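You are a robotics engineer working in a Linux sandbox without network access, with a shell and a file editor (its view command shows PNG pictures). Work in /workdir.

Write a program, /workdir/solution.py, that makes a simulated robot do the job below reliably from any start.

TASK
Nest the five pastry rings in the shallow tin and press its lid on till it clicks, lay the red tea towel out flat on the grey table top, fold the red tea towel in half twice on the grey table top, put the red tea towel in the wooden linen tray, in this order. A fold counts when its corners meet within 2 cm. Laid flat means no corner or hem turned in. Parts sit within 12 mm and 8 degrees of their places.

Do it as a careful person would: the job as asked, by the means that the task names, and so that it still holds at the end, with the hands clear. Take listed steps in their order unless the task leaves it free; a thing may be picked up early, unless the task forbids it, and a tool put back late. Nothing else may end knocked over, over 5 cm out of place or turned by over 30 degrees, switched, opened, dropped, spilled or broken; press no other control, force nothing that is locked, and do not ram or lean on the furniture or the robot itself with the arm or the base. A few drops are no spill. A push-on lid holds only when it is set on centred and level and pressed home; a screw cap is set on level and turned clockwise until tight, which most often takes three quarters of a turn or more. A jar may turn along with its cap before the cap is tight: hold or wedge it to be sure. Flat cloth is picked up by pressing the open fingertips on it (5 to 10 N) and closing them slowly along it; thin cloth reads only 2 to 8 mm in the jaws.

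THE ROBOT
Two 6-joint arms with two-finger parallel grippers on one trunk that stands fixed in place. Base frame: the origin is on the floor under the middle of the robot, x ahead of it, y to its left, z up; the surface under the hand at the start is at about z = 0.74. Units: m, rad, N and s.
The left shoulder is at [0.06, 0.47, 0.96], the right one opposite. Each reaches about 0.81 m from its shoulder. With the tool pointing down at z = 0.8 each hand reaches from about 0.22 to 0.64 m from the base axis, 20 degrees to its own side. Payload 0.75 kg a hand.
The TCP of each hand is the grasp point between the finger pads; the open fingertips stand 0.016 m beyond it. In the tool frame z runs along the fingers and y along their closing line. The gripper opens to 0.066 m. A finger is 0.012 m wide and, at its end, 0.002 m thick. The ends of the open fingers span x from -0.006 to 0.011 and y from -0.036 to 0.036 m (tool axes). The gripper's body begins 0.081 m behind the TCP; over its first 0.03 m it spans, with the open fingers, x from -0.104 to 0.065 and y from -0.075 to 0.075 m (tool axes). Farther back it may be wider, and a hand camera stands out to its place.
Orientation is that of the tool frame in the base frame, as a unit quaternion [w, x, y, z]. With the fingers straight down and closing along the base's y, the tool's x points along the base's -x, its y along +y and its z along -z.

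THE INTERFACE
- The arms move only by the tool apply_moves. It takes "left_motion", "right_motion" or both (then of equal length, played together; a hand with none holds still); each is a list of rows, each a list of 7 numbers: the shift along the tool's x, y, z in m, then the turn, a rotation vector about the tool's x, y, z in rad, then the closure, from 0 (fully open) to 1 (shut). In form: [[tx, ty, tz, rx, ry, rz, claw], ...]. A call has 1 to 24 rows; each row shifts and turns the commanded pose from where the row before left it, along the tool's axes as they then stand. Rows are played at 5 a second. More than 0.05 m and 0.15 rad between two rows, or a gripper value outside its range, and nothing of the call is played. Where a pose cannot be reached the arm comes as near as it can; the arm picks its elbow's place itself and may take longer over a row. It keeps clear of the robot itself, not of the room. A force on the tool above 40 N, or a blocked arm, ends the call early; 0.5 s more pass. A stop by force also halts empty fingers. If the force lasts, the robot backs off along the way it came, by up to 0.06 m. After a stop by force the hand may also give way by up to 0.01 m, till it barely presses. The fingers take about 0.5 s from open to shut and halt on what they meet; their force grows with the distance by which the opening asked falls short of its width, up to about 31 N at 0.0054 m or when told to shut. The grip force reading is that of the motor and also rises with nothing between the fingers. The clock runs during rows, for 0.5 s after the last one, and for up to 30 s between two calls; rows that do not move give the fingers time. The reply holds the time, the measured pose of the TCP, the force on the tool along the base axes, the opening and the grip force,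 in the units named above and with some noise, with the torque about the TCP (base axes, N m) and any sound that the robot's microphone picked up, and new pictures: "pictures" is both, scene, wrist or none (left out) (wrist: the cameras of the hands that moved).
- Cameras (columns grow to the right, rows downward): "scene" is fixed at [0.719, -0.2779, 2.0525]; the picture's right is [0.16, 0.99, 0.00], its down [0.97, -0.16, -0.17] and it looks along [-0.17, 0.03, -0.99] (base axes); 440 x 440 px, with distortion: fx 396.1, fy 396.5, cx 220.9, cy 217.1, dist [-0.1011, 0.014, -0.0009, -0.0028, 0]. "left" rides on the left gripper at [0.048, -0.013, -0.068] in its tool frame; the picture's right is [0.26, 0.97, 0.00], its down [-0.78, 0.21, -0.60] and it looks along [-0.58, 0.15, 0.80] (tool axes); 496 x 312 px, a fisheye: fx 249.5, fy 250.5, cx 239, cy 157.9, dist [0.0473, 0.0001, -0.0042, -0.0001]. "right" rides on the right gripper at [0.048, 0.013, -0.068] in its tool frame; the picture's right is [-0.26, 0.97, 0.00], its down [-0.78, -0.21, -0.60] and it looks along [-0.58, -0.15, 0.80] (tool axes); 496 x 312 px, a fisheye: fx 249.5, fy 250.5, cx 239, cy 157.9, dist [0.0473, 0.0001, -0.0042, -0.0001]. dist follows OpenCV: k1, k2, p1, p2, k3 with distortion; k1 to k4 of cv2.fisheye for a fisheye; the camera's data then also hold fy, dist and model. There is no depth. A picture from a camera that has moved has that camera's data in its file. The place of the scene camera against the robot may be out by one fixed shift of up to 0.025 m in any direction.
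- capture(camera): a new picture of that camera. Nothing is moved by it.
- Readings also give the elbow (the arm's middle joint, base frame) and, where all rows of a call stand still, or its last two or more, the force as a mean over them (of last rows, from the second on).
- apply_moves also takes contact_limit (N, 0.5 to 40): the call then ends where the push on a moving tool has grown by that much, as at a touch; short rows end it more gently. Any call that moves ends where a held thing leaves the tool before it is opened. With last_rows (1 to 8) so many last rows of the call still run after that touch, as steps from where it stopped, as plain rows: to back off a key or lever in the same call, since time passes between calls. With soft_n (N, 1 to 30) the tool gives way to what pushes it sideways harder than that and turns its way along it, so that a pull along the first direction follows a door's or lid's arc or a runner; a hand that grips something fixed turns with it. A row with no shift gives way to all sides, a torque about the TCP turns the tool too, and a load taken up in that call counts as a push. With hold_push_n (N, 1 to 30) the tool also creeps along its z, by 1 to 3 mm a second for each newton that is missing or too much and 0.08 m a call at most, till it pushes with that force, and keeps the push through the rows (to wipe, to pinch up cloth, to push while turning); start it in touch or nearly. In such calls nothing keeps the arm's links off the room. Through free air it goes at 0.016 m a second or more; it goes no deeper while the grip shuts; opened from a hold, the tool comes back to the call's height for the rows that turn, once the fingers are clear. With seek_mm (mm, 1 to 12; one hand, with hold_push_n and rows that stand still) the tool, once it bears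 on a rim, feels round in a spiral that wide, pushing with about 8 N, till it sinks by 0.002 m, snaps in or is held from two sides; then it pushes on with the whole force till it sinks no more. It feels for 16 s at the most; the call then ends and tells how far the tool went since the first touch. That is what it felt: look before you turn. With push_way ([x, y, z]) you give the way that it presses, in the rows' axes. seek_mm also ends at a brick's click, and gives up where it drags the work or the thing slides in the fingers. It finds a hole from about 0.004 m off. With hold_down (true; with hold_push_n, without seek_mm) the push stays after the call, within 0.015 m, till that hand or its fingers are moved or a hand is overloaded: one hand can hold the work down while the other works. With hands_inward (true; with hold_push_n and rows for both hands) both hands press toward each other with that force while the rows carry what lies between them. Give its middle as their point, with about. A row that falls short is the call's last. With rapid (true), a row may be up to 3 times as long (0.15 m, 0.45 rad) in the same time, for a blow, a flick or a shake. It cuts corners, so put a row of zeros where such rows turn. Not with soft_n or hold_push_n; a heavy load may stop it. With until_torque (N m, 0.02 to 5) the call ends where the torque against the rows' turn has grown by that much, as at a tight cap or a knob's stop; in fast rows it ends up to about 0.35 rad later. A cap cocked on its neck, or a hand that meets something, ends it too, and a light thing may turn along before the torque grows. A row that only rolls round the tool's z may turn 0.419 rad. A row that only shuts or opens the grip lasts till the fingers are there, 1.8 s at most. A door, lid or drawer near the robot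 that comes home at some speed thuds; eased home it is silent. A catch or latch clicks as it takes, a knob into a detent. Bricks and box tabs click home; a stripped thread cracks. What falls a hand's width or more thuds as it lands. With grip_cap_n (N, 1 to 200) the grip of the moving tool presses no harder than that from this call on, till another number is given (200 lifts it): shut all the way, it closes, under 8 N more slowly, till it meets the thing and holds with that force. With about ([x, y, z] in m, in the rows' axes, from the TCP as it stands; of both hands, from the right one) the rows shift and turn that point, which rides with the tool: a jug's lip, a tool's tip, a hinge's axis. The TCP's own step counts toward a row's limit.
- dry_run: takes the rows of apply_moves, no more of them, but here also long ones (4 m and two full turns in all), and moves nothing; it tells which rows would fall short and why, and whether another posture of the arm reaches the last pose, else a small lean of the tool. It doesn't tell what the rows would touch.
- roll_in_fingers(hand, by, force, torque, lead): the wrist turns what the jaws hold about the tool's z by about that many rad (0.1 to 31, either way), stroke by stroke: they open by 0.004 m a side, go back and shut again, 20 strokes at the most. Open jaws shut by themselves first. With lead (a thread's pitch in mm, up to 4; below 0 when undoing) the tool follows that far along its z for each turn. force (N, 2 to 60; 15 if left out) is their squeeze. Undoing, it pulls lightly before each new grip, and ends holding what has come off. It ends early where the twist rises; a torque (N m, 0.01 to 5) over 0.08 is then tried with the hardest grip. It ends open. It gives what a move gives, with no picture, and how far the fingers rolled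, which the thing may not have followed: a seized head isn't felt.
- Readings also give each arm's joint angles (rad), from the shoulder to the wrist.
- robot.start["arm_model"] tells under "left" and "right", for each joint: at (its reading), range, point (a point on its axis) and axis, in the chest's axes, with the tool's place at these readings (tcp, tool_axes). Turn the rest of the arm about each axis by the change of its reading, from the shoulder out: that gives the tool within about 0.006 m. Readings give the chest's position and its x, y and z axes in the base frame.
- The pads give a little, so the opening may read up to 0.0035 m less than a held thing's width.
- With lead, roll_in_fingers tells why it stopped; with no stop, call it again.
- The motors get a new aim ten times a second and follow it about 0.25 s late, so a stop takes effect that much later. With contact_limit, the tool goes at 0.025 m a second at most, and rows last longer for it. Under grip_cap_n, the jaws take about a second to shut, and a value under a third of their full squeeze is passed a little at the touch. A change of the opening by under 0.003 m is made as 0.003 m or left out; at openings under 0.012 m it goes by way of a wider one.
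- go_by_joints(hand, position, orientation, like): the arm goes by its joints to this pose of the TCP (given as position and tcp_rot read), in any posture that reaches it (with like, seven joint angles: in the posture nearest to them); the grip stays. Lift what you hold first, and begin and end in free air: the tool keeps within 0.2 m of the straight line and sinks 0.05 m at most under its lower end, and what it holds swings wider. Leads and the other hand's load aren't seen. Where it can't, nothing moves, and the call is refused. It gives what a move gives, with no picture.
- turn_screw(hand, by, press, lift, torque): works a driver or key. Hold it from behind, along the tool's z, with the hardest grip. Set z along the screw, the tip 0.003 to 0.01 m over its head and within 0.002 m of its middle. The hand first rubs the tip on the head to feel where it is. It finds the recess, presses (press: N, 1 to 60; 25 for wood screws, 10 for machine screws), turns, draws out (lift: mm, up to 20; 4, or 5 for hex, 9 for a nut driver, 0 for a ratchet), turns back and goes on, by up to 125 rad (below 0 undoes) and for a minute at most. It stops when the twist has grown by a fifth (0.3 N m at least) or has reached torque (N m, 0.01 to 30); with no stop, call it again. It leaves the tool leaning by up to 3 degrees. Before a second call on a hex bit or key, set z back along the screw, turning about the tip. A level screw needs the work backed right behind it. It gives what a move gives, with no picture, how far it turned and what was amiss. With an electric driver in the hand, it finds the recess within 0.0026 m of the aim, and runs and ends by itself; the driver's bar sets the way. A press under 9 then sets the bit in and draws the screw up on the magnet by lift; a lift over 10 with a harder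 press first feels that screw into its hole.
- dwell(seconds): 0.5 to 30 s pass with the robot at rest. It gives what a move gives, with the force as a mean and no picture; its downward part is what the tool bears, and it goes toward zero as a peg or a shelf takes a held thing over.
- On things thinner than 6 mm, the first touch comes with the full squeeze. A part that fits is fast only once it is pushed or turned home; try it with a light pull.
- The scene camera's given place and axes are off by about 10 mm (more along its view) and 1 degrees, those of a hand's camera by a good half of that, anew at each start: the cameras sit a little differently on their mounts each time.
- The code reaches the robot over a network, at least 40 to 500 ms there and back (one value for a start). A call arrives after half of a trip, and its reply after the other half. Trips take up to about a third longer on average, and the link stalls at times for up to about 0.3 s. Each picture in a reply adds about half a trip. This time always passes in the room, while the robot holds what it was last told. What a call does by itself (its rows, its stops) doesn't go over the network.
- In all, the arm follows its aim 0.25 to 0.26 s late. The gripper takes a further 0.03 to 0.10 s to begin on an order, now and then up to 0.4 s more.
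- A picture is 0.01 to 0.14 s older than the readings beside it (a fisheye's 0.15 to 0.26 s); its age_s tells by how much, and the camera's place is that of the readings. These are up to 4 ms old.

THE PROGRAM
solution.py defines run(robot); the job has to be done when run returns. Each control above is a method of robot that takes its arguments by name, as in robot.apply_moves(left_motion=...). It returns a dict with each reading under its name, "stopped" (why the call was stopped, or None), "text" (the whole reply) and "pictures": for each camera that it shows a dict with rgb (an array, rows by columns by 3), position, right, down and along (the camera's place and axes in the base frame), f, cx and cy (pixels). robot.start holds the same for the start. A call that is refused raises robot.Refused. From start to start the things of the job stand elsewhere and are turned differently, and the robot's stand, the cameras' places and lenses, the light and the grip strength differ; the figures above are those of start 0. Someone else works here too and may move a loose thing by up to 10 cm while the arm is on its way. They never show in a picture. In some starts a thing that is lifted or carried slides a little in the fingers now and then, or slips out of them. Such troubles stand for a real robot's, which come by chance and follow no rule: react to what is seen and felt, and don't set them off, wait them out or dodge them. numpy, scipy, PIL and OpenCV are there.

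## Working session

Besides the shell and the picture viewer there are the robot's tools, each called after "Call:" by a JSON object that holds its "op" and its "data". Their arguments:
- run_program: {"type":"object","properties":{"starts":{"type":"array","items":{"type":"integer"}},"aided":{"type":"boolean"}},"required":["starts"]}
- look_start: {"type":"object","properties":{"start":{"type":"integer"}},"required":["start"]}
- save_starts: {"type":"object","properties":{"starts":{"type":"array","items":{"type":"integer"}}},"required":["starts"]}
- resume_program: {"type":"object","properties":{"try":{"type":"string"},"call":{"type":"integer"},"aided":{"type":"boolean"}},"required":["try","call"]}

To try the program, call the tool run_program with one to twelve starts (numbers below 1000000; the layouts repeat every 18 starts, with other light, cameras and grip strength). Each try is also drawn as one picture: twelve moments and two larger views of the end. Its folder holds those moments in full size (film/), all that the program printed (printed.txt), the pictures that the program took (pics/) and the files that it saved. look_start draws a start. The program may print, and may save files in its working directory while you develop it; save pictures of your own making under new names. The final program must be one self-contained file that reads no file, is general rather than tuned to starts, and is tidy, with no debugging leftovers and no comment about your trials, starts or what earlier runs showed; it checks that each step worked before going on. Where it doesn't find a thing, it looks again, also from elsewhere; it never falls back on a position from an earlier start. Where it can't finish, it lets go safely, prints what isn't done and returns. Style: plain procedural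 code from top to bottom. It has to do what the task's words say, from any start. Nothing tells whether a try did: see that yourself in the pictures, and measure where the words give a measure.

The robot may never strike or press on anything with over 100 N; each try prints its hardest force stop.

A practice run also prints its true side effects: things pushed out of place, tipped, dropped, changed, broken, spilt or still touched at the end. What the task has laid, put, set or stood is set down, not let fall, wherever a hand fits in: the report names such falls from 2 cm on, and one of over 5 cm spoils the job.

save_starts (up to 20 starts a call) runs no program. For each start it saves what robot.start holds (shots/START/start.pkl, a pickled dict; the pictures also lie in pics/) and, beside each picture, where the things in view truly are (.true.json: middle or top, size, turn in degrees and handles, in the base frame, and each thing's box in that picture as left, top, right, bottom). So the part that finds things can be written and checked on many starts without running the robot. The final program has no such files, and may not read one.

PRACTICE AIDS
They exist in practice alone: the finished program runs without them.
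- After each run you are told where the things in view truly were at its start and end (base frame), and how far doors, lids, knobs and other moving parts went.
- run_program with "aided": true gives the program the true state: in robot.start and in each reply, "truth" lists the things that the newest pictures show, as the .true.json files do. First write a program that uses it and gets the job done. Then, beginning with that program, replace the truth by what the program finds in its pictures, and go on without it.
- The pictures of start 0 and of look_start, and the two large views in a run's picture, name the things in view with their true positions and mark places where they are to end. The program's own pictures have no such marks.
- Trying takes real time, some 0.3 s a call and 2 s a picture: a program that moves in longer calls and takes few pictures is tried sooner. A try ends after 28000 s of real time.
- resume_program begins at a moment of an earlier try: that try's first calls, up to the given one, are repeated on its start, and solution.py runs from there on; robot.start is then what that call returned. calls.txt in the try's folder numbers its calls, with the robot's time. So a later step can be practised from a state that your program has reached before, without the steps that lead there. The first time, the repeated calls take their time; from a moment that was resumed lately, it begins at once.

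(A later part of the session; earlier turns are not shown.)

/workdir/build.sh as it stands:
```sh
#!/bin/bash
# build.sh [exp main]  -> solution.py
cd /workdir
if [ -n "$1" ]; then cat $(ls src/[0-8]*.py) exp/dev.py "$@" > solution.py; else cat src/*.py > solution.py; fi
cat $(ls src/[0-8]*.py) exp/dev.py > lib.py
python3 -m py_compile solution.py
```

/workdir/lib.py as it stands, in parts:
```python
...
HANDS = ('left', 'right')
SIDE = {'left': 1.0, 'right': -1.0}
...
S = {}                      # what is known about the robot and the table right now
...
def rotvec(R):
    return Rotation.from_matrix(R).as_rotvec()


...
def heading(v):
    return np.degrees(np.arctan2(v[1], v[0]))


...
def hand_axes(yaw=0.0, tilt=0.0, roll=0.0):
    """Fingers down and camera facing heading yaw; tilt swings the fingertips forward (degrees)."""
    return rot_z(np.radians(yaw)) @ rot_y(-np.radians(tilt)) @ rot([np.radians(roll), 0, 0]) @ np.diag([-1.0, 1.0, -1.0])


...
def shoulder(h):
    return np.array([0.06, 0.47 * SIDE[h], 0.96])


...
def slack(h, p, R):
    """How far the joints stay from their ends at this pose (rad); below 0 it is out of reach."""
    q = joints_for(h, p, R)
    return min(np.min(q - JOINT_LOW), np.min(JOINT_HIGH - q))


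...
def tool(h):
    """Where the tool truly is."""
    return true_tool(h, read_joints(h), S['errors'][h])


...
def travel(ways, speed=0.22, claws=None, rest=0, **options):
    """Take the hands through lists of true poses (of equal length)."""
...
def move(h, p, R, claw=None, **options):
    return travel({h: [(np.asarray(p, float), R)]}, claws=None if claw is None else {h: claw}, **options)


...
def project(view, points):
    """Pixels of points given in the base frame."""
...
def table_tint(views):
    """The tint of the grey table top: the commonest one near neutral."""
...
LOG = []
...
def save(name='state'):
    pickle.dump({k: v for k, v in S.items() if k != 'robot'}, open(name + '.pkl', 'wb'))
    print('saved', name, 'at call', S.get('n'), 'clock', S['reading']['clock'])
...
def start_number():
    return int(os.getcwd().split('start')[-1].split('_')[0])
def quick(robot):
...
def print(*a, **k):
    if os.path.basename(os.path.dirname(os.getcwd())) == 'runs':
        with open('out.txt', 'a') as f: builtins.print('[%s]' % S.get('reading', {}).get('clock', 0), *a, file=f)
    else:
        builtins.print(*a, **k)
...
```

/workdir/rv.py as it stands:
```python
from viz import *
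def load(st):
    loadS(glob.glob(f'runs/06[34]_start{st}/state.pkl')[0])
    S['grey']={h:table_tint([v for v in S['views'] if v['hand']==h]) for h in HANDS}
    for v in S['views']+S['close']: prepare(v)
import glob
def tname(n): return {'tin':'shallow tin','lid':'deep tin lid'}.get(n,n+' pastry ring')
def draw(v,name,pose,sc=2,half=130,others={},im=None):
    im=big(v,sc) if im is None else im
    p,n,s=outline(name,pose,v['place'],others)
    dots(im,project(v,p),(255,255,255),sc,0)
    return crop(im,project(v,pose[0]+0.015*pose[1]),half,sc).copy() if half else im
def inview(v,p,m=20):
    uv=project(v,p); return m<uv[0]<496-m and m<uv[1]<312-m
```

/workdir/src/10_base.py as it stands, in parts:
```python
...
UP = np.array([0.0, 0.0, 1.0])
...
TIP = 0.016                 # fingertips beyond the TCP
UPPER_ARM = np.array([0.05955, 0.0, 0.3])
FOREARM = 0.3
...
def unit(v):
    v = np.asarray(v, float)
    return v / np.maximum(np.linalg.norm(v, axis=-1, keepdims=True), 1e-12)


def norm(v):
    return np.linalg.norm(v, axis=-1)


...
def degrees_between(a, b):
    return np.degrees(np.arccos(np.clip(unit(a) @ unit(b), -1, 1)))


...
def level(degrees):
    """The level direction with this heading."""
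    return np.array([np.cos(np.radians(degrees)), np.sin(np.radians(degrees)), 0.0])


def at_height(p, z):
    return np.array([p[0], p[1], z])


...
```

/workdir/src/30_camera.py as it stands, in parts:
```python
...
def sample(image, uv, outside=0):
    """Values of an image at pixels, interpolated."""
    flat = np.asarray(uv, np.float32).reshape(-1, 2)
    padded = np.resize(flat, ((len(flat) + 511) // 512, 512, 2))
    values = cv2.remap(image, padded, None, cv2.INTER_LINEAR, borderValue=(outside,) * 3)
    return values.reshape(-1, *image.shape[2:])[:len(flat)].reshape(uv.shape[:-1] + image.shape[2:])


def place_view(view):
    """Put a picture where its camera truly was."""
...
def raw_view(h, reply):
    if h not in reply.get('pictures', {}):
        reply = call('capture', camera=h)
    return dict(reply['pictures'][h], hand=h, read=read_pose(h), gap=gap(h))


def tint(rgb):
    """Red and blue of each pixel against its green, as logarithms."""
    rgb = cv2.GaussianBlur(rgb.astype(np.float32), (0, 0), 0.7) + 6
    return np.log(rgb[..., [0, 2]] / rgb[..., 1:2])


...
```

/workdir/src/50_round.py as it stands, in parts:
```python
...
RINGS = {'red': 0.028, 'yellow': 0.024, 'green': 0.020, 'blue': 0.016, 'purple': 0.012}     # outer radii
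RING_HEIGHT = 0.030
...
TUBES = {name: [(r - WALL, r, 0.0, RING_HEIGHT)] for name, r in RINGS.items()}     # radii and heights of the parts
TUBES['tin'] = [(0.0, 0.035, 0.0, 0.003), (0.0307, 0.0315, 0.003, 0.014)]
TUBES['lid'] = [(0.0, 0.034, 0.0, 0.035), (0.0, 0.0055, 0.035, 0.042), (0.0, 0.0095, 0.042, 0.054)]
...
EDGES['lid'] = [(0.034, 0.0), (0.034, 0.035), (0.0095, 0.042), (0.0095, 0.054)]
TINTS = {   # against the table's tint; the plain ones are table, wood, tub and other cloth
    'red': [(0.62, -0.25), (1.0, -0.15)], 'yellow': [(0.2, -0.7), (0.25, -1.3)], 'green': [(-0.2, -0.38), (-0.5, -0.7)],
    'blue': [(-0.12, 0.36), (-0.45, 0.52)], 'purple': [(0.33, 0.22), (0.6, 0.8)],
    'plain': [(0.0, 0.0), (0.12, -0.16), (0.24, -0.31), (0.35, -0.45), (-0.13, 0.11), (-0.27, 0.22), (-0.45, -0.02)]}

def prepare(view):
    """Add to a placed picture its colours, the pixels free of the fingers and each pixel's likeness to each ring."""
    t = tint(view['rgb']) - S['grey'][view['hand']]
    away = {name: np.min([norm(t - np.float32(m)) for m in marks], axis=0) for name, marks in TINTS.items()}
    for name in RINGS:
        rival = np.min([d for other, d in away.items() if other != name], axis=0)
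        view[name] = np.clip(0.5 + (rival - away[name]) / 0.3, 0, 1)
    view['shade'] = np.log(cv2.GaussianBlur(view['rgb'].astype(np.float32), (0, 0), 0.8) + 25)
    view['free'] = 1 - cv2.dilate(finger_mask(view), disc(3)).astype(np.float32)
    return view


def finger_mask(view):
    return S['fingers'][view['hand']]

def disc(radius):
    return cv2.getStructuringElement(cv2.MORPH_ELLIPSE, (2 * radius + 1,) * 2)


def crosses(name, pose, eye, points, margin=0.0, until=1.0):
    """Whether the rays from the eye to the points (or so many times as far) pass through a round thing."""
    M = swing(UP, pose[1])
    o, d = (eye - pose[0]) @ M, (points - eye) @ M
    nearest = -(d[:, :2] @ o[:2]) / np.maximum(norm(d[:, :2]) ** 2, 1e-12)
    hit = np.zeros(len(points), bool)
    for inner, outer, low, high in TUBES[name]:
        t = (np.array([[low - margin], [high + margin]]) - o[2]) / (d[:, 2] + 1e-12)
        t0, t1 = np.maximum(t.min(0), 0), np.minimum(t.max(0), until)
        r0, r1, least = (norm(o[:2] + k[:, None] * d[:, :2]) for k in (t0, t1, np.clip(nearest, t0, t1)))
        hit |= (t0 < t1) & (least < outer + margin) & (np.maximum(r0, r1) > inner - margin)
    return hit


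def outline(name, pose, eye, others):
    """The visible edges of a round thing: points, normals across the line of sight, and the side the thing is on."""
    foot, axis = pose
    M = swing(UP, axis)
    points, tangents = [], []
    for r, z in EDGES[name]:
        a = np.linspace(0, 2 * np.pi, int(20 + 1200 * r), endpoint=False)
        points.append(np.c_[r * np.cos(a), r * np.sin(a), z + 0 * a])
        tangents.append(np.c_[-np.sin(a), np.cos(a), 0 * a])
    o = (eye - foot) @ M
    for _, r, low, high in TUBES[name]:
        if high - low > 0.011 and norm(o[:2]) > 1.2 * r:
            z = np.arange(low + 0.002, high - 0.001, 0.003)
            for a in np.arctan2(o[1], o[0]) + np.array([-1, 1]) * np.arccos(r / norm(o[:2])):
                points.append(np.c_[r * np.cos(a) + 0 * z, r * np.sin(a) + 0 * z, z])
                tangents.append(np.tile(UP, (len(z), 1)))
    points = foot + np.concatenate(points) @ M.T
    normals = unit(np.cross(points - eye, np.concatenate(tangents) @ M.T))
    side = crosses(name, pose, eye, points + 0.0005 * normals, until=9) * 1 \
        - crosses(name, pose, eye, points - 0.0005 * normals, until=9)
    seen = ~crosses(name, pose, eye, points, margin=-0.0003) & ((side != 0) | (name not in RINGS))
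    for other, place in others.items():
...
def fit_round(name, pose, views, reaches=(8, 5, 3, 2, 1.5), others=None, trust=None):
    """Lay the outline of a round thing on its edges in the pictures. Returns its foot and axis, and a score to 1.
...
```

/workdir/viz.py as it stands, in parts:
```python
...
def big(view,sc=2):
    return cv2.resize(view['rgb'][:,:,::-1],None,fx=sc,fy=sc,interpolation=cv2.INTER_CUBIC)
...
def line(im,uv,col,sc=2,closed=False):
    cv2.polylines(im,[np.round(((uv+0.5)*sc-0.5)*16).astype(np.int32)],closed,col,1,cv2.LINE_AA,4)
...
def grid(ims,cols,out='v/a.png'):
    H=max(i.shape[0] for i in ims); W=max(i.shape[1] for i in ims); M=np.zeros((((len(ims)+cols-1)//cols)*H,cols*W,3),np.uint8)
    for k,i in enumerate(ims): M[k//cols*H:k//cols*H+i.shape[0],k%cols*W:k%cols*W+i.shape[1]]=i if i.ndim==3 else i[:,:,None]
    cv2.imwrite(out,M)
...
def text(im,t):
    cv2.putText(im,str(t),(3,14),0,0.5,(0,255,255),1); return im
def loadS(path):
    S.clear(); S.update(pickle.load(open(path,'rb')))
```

View /workdir/v/a.png

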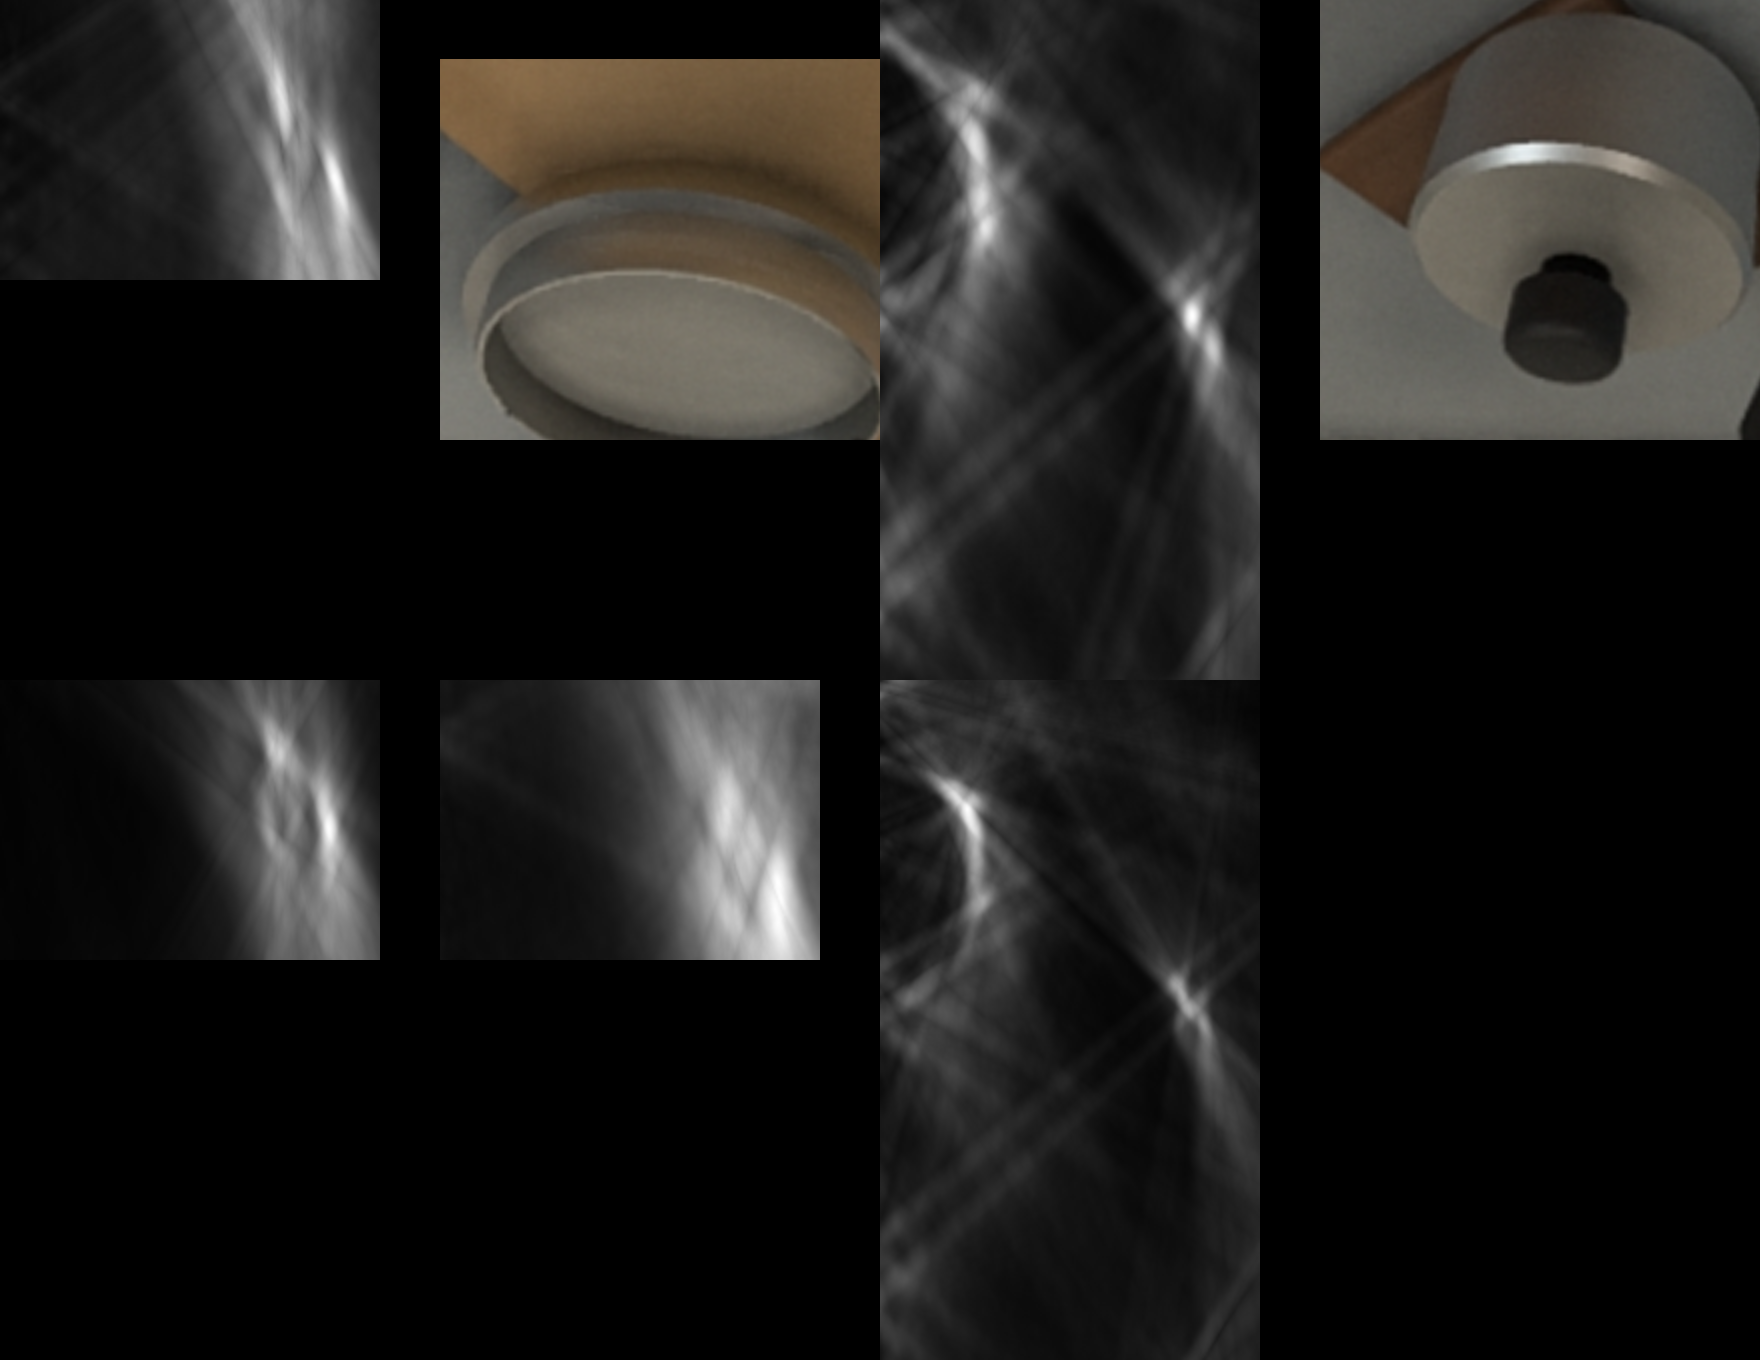

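```bash
cd /workdir && cat > t44.py <<'E'
from rv import *
def hull(view,g,sec):
    p,R=view['tool']; out=[]
    for s in (-1,1):
        pts=np.array([[x,s*(g/2+y),z] for z,x0,x1,t in sec for x in np.linspace(x0,x1,3) for y in np.linspace(0,t,3)])
        out.append(cv2.convexHull(project(view,p+pts@R.T).astype(np.float32))[:,0])
    return out
sec=[(0.016,-0.002,0.009,0.002),(-0.01,-0.008,0.012,0.011),(-0.035,-0.014,0.016,0.025),(-0.055,-0.02,0.02,0.05)]
ims=[]
load(37); vs=[S['close'][5]]
load(43); vs+=[S['close'][5]]
loadS('runs/047_start7/state.pkl'); 
vs+=[v for v in S['pics'] if v['gap']<0.01 and v['hand']=='left'][1:2]+[v for v in S['pics'] if 0.03<v['gap']<0.055 and v['hand']=='right'][:1]
for v in vs:
    im=big(v,1.5)
    for hh in hull(v,v['gap'],sec): line(im,hh,(0,255,255),1.5,True)
    ims.append(text(im,v['gap']))
grid(ims,2)
E
python3 t44.py
```

```text
(no output)
```

View /workdir/v/a.png

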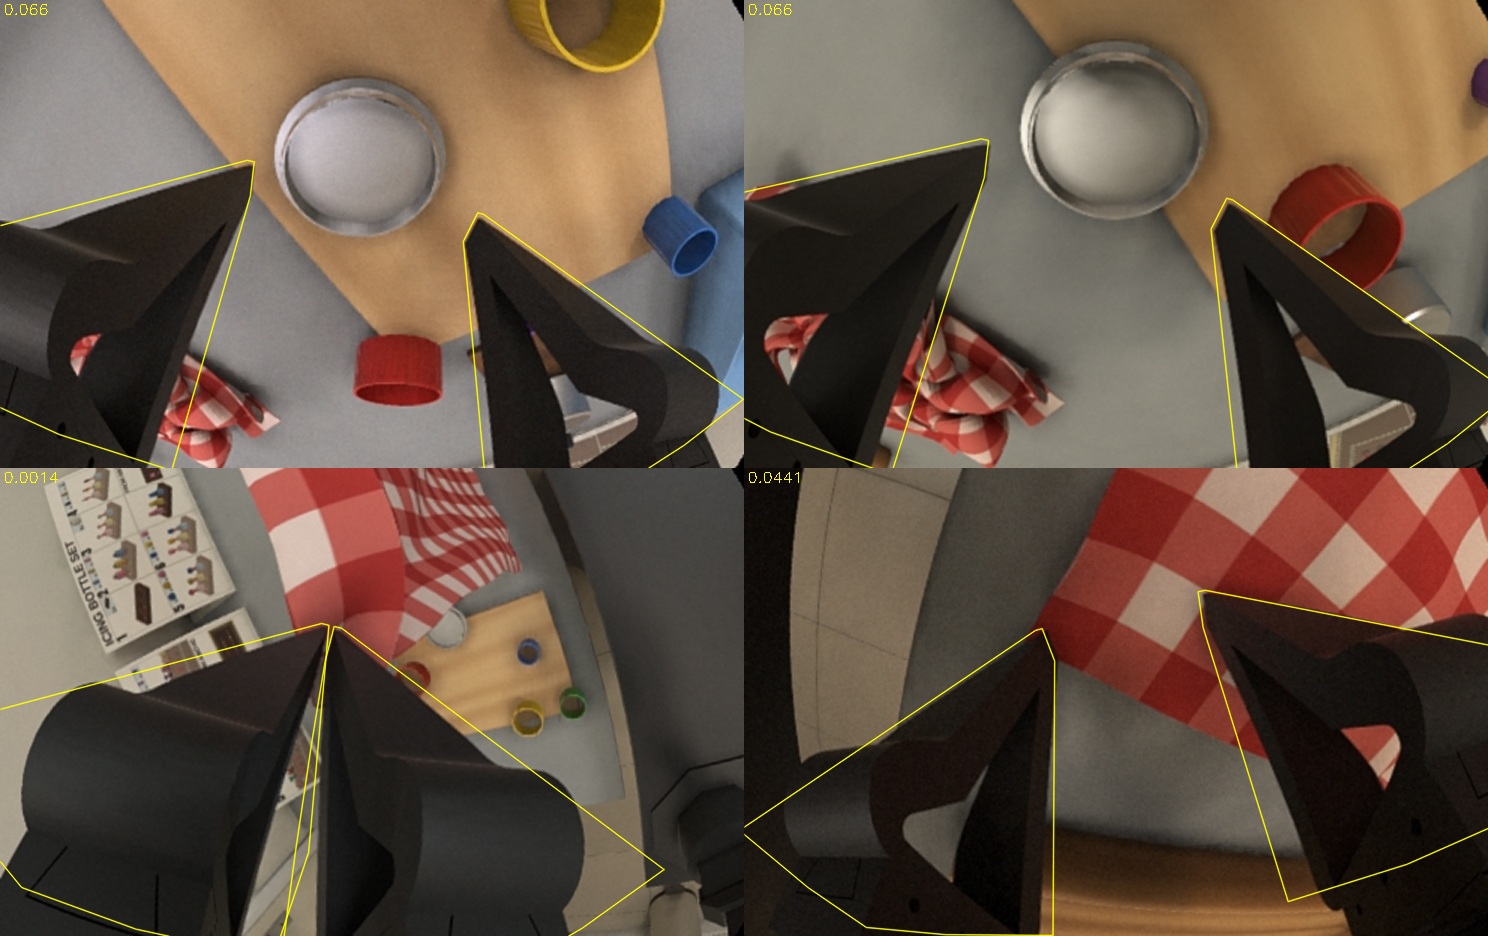

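```bash
cd /workdir && python3 - <<'E'
s=open('src/50_round.py').read()
a=s.index("TUBES['tin']"); b=s.index("TINTS = {")
s=s[:a]+'''TUBES['tin'] = [(0.0, 0.035, 0.0, 0.005), (0.0295, 0.0302, 0.005, 0.0135)]
TUBES['lid'] = [(0.0, 0.034, 0.0, 0.030), (0.0, 0.007, 0.030, 0.041), (0.0, 0.012, 0.041, 0.052)]
EDGES = {name: [(r, z) for r in TUBES[name][0][:2] for z in (0.0, RING_HEIGHT)] for name in RINGS}
EDGES['tin'] = [(0.035, 0.005), (0.0299, 0.0135), (0.0295, 0.005)]
EDGES['lid'] = [(0.034, 0.0), (0.0338, 0.030), (0.012, 0.041), (0.0115, 0.052)]
'''+s[b:]
a=s.index("    view['free'] = 1 -"); b=s.index("def disc(")
s=s[:a]+'''    return view


'''+s[b:]
s=s.replace('''def disc(radius):
    return cv2.getStructuringElement(cv2.MORPH_ELLIPSE, (2 * radius + 1,) * 2)


''','')
s=s.replace('''    """Add to a placed picture its colours, the pixels free of the fingers and each pixel's likeness to each ring."""
    t = tint(view['rgb']) - S['grey'][view['hand']]
''','''    """Add to a picture each pixel's likeness to each ring."""
    t = view['tint']
''').replace('''    view['shade'] = np.log(cv2.GaussianBlur(view['rgb'].astype(np.float32), (0, 0), 0.8) + 25)
''','').replace('def prepare(view)','def ring_colours(view)')
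s+='''

def peaks(field, count, apart):
    """The places of the highest local tops of a field."""
    tops = np.argwhere((field == ndimage.maximum_filter(field, apart)) & (field > 0))
    return tops[np.argsort(-field[tuple(tops.T)])[:count]]


def ring_kernel(radius, step, width, sides):
    """A filter that answers to a circle of this radius against circles larger or smaller by each of sides."""
    g = np.arange(-int(0.05 / step), int(0.05 / step) + 1) * step
    bands = [np.exp(-((np.hypot(*np.meshgrid(g, g)) - radius - d) / width) ** 2) for d in (0, *sides)]
    bands = [band / band.sum() for band in bands]
    return (bands[0] - np.mean(bands[1:], axis=0)).astype(np.float32)


def hunches(name, views):
    """Places on the table where one of the pictures shows something like this thing."""
    step, found = 0.0015, []
    height = {'tin': 0.754, 'lid': 0.792}.get(name, 0.777)
    P = plane((0.10, -0.16), (0.80, 0.56), height, step)
    for view in views:
        uv = project(view, P)
        free = sample(view['free'], uv) * (norm(P - view['place']) < 0.48)
        if name in RINGS:
            field, kernel = sample(view[name], uv), ring_kernel(RINGS[name] - 0.001, step, 0.003, (0.014,))
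        elif name == 'lid':
            field = -sample(cv2.GaussianBlur(view['shade'].max(2), (0, 0), 1), uv)
            kernel = ring_kernel(0.004, step, 0.005, (0.014, 0.019))
        else:
            shade = cv2.GaussianBlur(sample(view['shade'], uv), (0, 0), 0.7)
            field = np.hypot(norm(np.gradient(shade, axis=0)), norm(np.gradient(shade, axis=1)))
            field, kernel = field / (field + 0.03), ring_kernel(0.033, step, 0.0035, (-0.014, 0.011))
        answer = cv2.filter2D(field * free, -1, kernel) * (cv2.filter2D(free, -1, np.abs(kernel)) > 1.85)
        found += [(answer[i, j], P[i, j], view) for i, j in peaks(answer, 3, 15)]
    places = []
    for _, p, view in sorted(found, key=lambda f: -f[0]):
        if all(norm(p - other) > 0.012 for other in places):
            places.append(p)
    return places[:7]


def stances(name, place):
    """Poses in which a thing seen about here may rest: level, leaning on the board's edge, or on its side."""
    half = TUBES[name][-1][3] / 2
    poses = [(at_height(place, z), UP) for z in (0.741, 0.752)]
    for way in range(0, 360, 90):
        axis = unit(UP + (0.16 if name == 'lid' else 0.36) * level(way))
        poses.append((at_height(place, 0.746 + half) - half * axis, axis))
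    if name in RINGS:
        poses += [(at_height(place, 0.742 + RINGS[name]) - half * level(way), level(way)) for way in (0, 45, 90, 135)]
    return poses


def showing(views, point, count):
    """The pictures that show a point from nearest by."""
    good = [v for v in views if sample(v['free'], project(v, point)[None])[0] > 0.5]
    return sorted(good, key=lambda v: norm(v['place'] - point))[:count]


def search_round(name, views, others):
    """The pose at which the pictures show this thing best, and its score."""
    best = (None, 0.0)
    for place in hunches(name, views):
        near = showing(views, place, 4)
        if len(near) < 2 or any(norm((place - foot)[:2]) < 0.018 for foot, _ in others.values()):
            continue
        for pose in stances(name, place):
            pose, score = fit_round(name, pose, near, (10, 7, 5, 4, 3, 2, 1.5), trust=np.diag([0.01] * 3 + [0.3] * 3) ** 2)
            if pose[1][2] < 0:
                pose = (pose[0] + TUBES[name][-1][3] * pose[1], -pose[1])
            if score > best[1] and 0.73 < middle_of(name, pose)[2] < 0.82:
                best = (pose, score)
    return best


def middle_of(name, pose):
    return pose[0] + TUBES[name][-1][3] / 2 * pose[1]
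'''
open('src/50_round.py','w').write(s)
s=open('src/30_camera.py').read()
s+='''

def disc(radius):
    return cv2.getStructuringElement(cv2.MORPH_ELLIPSE, (2 * radius + 1,) * 2)


def plane(low, high, z, step):
    """A grid of points on a level plane; rows run along x."""
    x, y = np.meshgrid(np.arange(low[0], high[0], step), np.arange(low[1], high[1], step), indexing='ij')
    return np.stack([x, y, np.full_like(x, z)], -1)


def finger_points(width, side, sections=FINGER):
    """Points on one finger, in the tool's axes, with the jaws this wide open."""
    return np.array([[x, side * (width / 2 + y), z] for z, back, front, thick in sections
                     for x in np.linspace(back, front, 3) for y in np.linspace(0, thick, 3)])


def cover(view, points, free):
    """Mark the pixels behind a convex body as not free."""
    cv2.fillConvexPoly(free, cv2.convexHull(np.round(project(view, points)).astype(np.int32)), 0)


def develop(view):
    """Add to a placed picture its tints, its shades and the pixels that the fingers leave free."""
    free = np.ones(view['rgb'].shape[:2], np.float32)
    for side in (-1, 1):
        cover(view, view['tool'][0] + finger_points(view['gap'], side) @ view['tool'][1].T, free)
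    rows, columns = np.indices(free.shape)
    free[np.hypot(columns - view['cx'], rows - view['cy']) > 1.1 * view['f']] = 0
    view['free'] = cv2.erode(free, disc(2), borderValue=0)
    view['tint'] = tint(view['rgb']) - S['grey'][view['hand']]
    view['shade'] = np.log(cv2.GaussianBlur(view['rgb'].astype(np.float32), (0, 0), 0.8) + 25)
    return view


def look(h, reply=None):
    return develop(place_view(raw_view(h, reply or {})))
'''
open('src/30_camera.py','w').write(s)
s=open('src/10_base.py').read()
s=s.replace('''UPPER_ARM = ''','''FINGER = [(0.016, -0.002, 0.009, 0.002), (-0.010, -0.008, 0.012, 0.011), (-0.035, -0.014, 0.016, 0.025),
          (-0.055, -0.020, 0.020, 0.050), (-0.068, -0.030, 0.005, 0.050)]   # sections: z, least x, most x, thickness
UPPER_ARM = ''',1)
open('src/10_base.py','w').write(s)
s=open('rv.py').read().replace('prepare(v)','ring_colours(develop(v))')
open('rv.py','w').write(s)
E
./build.sh exp/e40.py
cat > t45.py <<'E'
from rv import *
import sys
for st in map(int,sys.argv[1:]):
    load(st); vs=[v for v in S['views'] if v['hand']=='left']+[v for v in S['close'] if v['name'] in ('shallow tin',)]
    others={}; t0=time.time(); out=[]
    for name in ('lid','red','yellow','green','blue','purple','tin'):
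        t=S['T'][tname(name)]; c=np.array(t['centre'])
        pose,sc=search_round(name,vs,others)
        if pose is None: out.append(name+' NONE'); continue
        others[name]=pose
        out.append('%s %.0f %d/%d %.2f'%(name,1000*norm(middle_of(name,pose)-c),degrees_between(pose[1],UP),t['tilt'],sc))
    print(st,' | '.join(out),'%.0fs'%(time.time()-t0))
E
export OMP_NUM_THREADS=1; python3 t45.py 36 37 38 39 40 41 > o1 & python3 t45.py 42 43 44 45 46 47 > o2; wait; cat o1 o2
```

```text
36 lid 5 10/8 0.56 | red 5 0/0 0.66 | yellow 4 2/0 0.56 | green 3 1/0 0.54 | blue 8 13/0 0.45 | purple 6 1/0 0.63 | tin 4 0/0 0.68 27s
37 lid 380 14/11 0.61 | red 8 16/15 0.79 | yellow 6 1/0 0.62 | green 5 1/0 0.56 | blue 8 2/0 0.56 | purple 7 2/0 0.66 | tin 7 1/0 0.60 28s
38 lid 7 12/11 0.59 | red 7 1/0 0.68 | yellow 6 0/0 0.64 | green 5 0/0 0.60 | blue 7 3/0 0.53 | purple 6 0/0 0.67 | tin 6 1/0 0.61 28s
39 lid 5 8/10 0.63 | red 4 1/0 0.67 | yellow 3 1/0 0.66 | green 4 0/0 0.65 | blue 2 4/0 0.40 | purple 5 0/0 0.70 | tin 4 0/0 0.65 25s
40 lid 10 4/0 0.62 | red 7 0/0 0.63 | yellow 6 1/0 0.63 | green 4 1/0 0.58 | blue 8 88/90 0.73 | purple 3 0/0 0.60 | tin 6 0/0 0.67 26s
41 lid 7 11/8 0.53 | red 8 0/0 0.65 | yellow 8 0/0 0.63 | green 5 2/0 0.58 | blue 6 20/27 0.52 | purple 7 86/90 0.61 | tin 6 0/0 0.60 28s
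42 lid 7 5/0 0.55 | red 7 1/0 0.67 | yellow 6 20/20 0.70 | green 4 2/0 0.53 | blue 7 5/0 0.55 | purple 11 37/90 0.61 | tin 6 0/0 0.58 28s
43 lid 9 1/0 0.62 | red 7 0/0 0.71 | yellow 5 2/0 0.53 | green 4 1/0 0.62 | blue 7 20/0 0.36 | purple 7 1/0 0.64 | tin 5 1/0 0.60 27s
44 lid 8 13/11 0.55 | red 9 0/0 0.67 | yellow 42 89/0 0.10 | green 10 25/24 0.72 | blue 7 2/0 0.45 | purple 10 0/0 0.69 | tin 8 0/0 0.60 27s
45 lid 5 11/10 0.58 | red 4 0/0 0.71 | yellow 4 0/0 0.60 | green 4 2/0 0.56 | blue 3 9/0 0.45 | purple 4 2/0 0.69 | tin 9 7/18 0.47 27s
46 lid 1 13/11 0.55 | red 3 0/0 0.53 | yellow 1 1/0 0.61 | green 2 0/0 0.62 | blue 3 18/0 0.38 | purple 1 2/0 0.59 | tin 4 7/17 0.47 28s
47 lid 9 12/8 0.55 | red 10 0/0 0.68 | yellow 9 21/20 0.69 | green 10 0/0 0.64 | blue 10 11/0 0.47 | purple 8 0/0 0.56 | tin 9 0/0 0.62 27s
```

```bash
cd /workdir && python3 - <<'E'
s=open('src/50_round.py').read()
s=s.replace("'green': [(-0.2, -0.38), (-0.5, -0.7)],","\n    'green': [(-0.02, -0.45), (-0.22, -0.36), (-0.5, -0.7)],").replace("(0.25, -1.3)], \n","(0.25, -1.3)],\n")
s=s.replace("'blue': [(-0.12, 0.36), (-0.45, 0.52)],","'blue': [(0.02, 0.18), (-0.12, 0.36), (-0.45, 0.52)],")
open('src/50_round.py','w').write(s)
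E
cat > exp/e41.py <<'E'
def viewing(h, point, R, distance):
    sight = unit([-0.47, 0.1 * SIDE[h], 0.88])
    return point - R @ (S['mount'][h][0] + distance * sight), R
OVERVIEW = [((0.27, 0.28), -10, -25), ((0.29, 0.10), -60, -20), ((0.47, 0.12), -40, -5), ((0.47, 0.30), -10, -5)]
def run(robot):
    quick(robot); h = 'left'
    S['grey'] = {h: table_tint([v for v in S['views'] if v['hand'] == h]) for h in HANDS}
    T = {}
    for v in [robot.start] + [l['r'] for l in LOG]:
        for t in v.get('truth', []): T[t['name']] = t
    S['T'] = T; S['close'] = []; S['over'] = []
    move('right', [0.3, -0.35, 1.0], hand_axes(20), claw=0)
    for (x, y), yaw, tilt in OVERVIEW:
        p, R = viewing(h, np.array([x, y, 0.75]), hand_axes(yaw, tilt), 0.27); print(p, slack(h, p, R))
        S['over'].append(place_view(raw_view(h, move(h, p, R, rest=2, pictures='wrist'))))
    for name in ['shallow tin', 'deep tin lid'] + [n for n in T if 'ring' in n and T[n]['tilt'] > 60]:
        t = T[name]; c = np.array(t['centre']); yaw = heading(c - shoulder(h))
        for turn, tilt in ((0, 10), (50, 25), (-50, 25), (0, 35)):
            for tl in range(tilt, 60, 5):
                p, R = viewing(h, c, hand_axes(yaw + turn, tl), 0.15 if 'lid' in name else 0.14)
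                p = p + max(0, 0.825 - p[2]) * UP
                if slack(h, p, R) > 0.05: break
            r = travel({h: [(p, R)]} if S['close'] and S['close'][-1]['name'] == name else {h: [(tool(h)[0] + 0.03 * UP, tool(h)[1]), (p + 0.03 * UP, R), (p, R)]}, claws={h: 0}, rest=2, pictures='wrist')
            S['close'].append(dict(place_view(raw_view(h, r)), name=name))
    save()
    if start_number() == 48:
        move(h, [0.4, 0.2, 0.95], hand_axes(0)); p0, R0 = S['command'][h]
        for yaw, tilt in ((0, 0), (-90, 0), (-45, 0), (180, 0), (0, 30), (0, -20)):
            for y in (0.0, 0.15, 0.3):
                out = []
                for z in (0.76, 0.79, 0.82, 0.85, 0.9):
                    R = hand_axes(yaw if yaw < 100 else -170, tilt); p = np.array([0.4, y, z]); lo, hi = 0.1, 0.4
                    for k in range(6):
                        x = (lo + hi) / 2
                        r = robot.dry_run(left_motion=[[*map(float, R0.T @ (p - p0)), *map(float, rotvec(R0.T @ R)), 0], [*map(float, R.T @ [x - 0.4, 0, 0]), 0, 0, 0, 0]])
                        if 'every row' in r['text']: hi = x
                        else: lo = x; why = r['text']
                    out.append('%.3f%s' % (hi, '' if 'body' in why else '*'))
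                print(yaw, tilt, y, out)
E
./build.sh exp/e41.py
```

```text
(no output)
```

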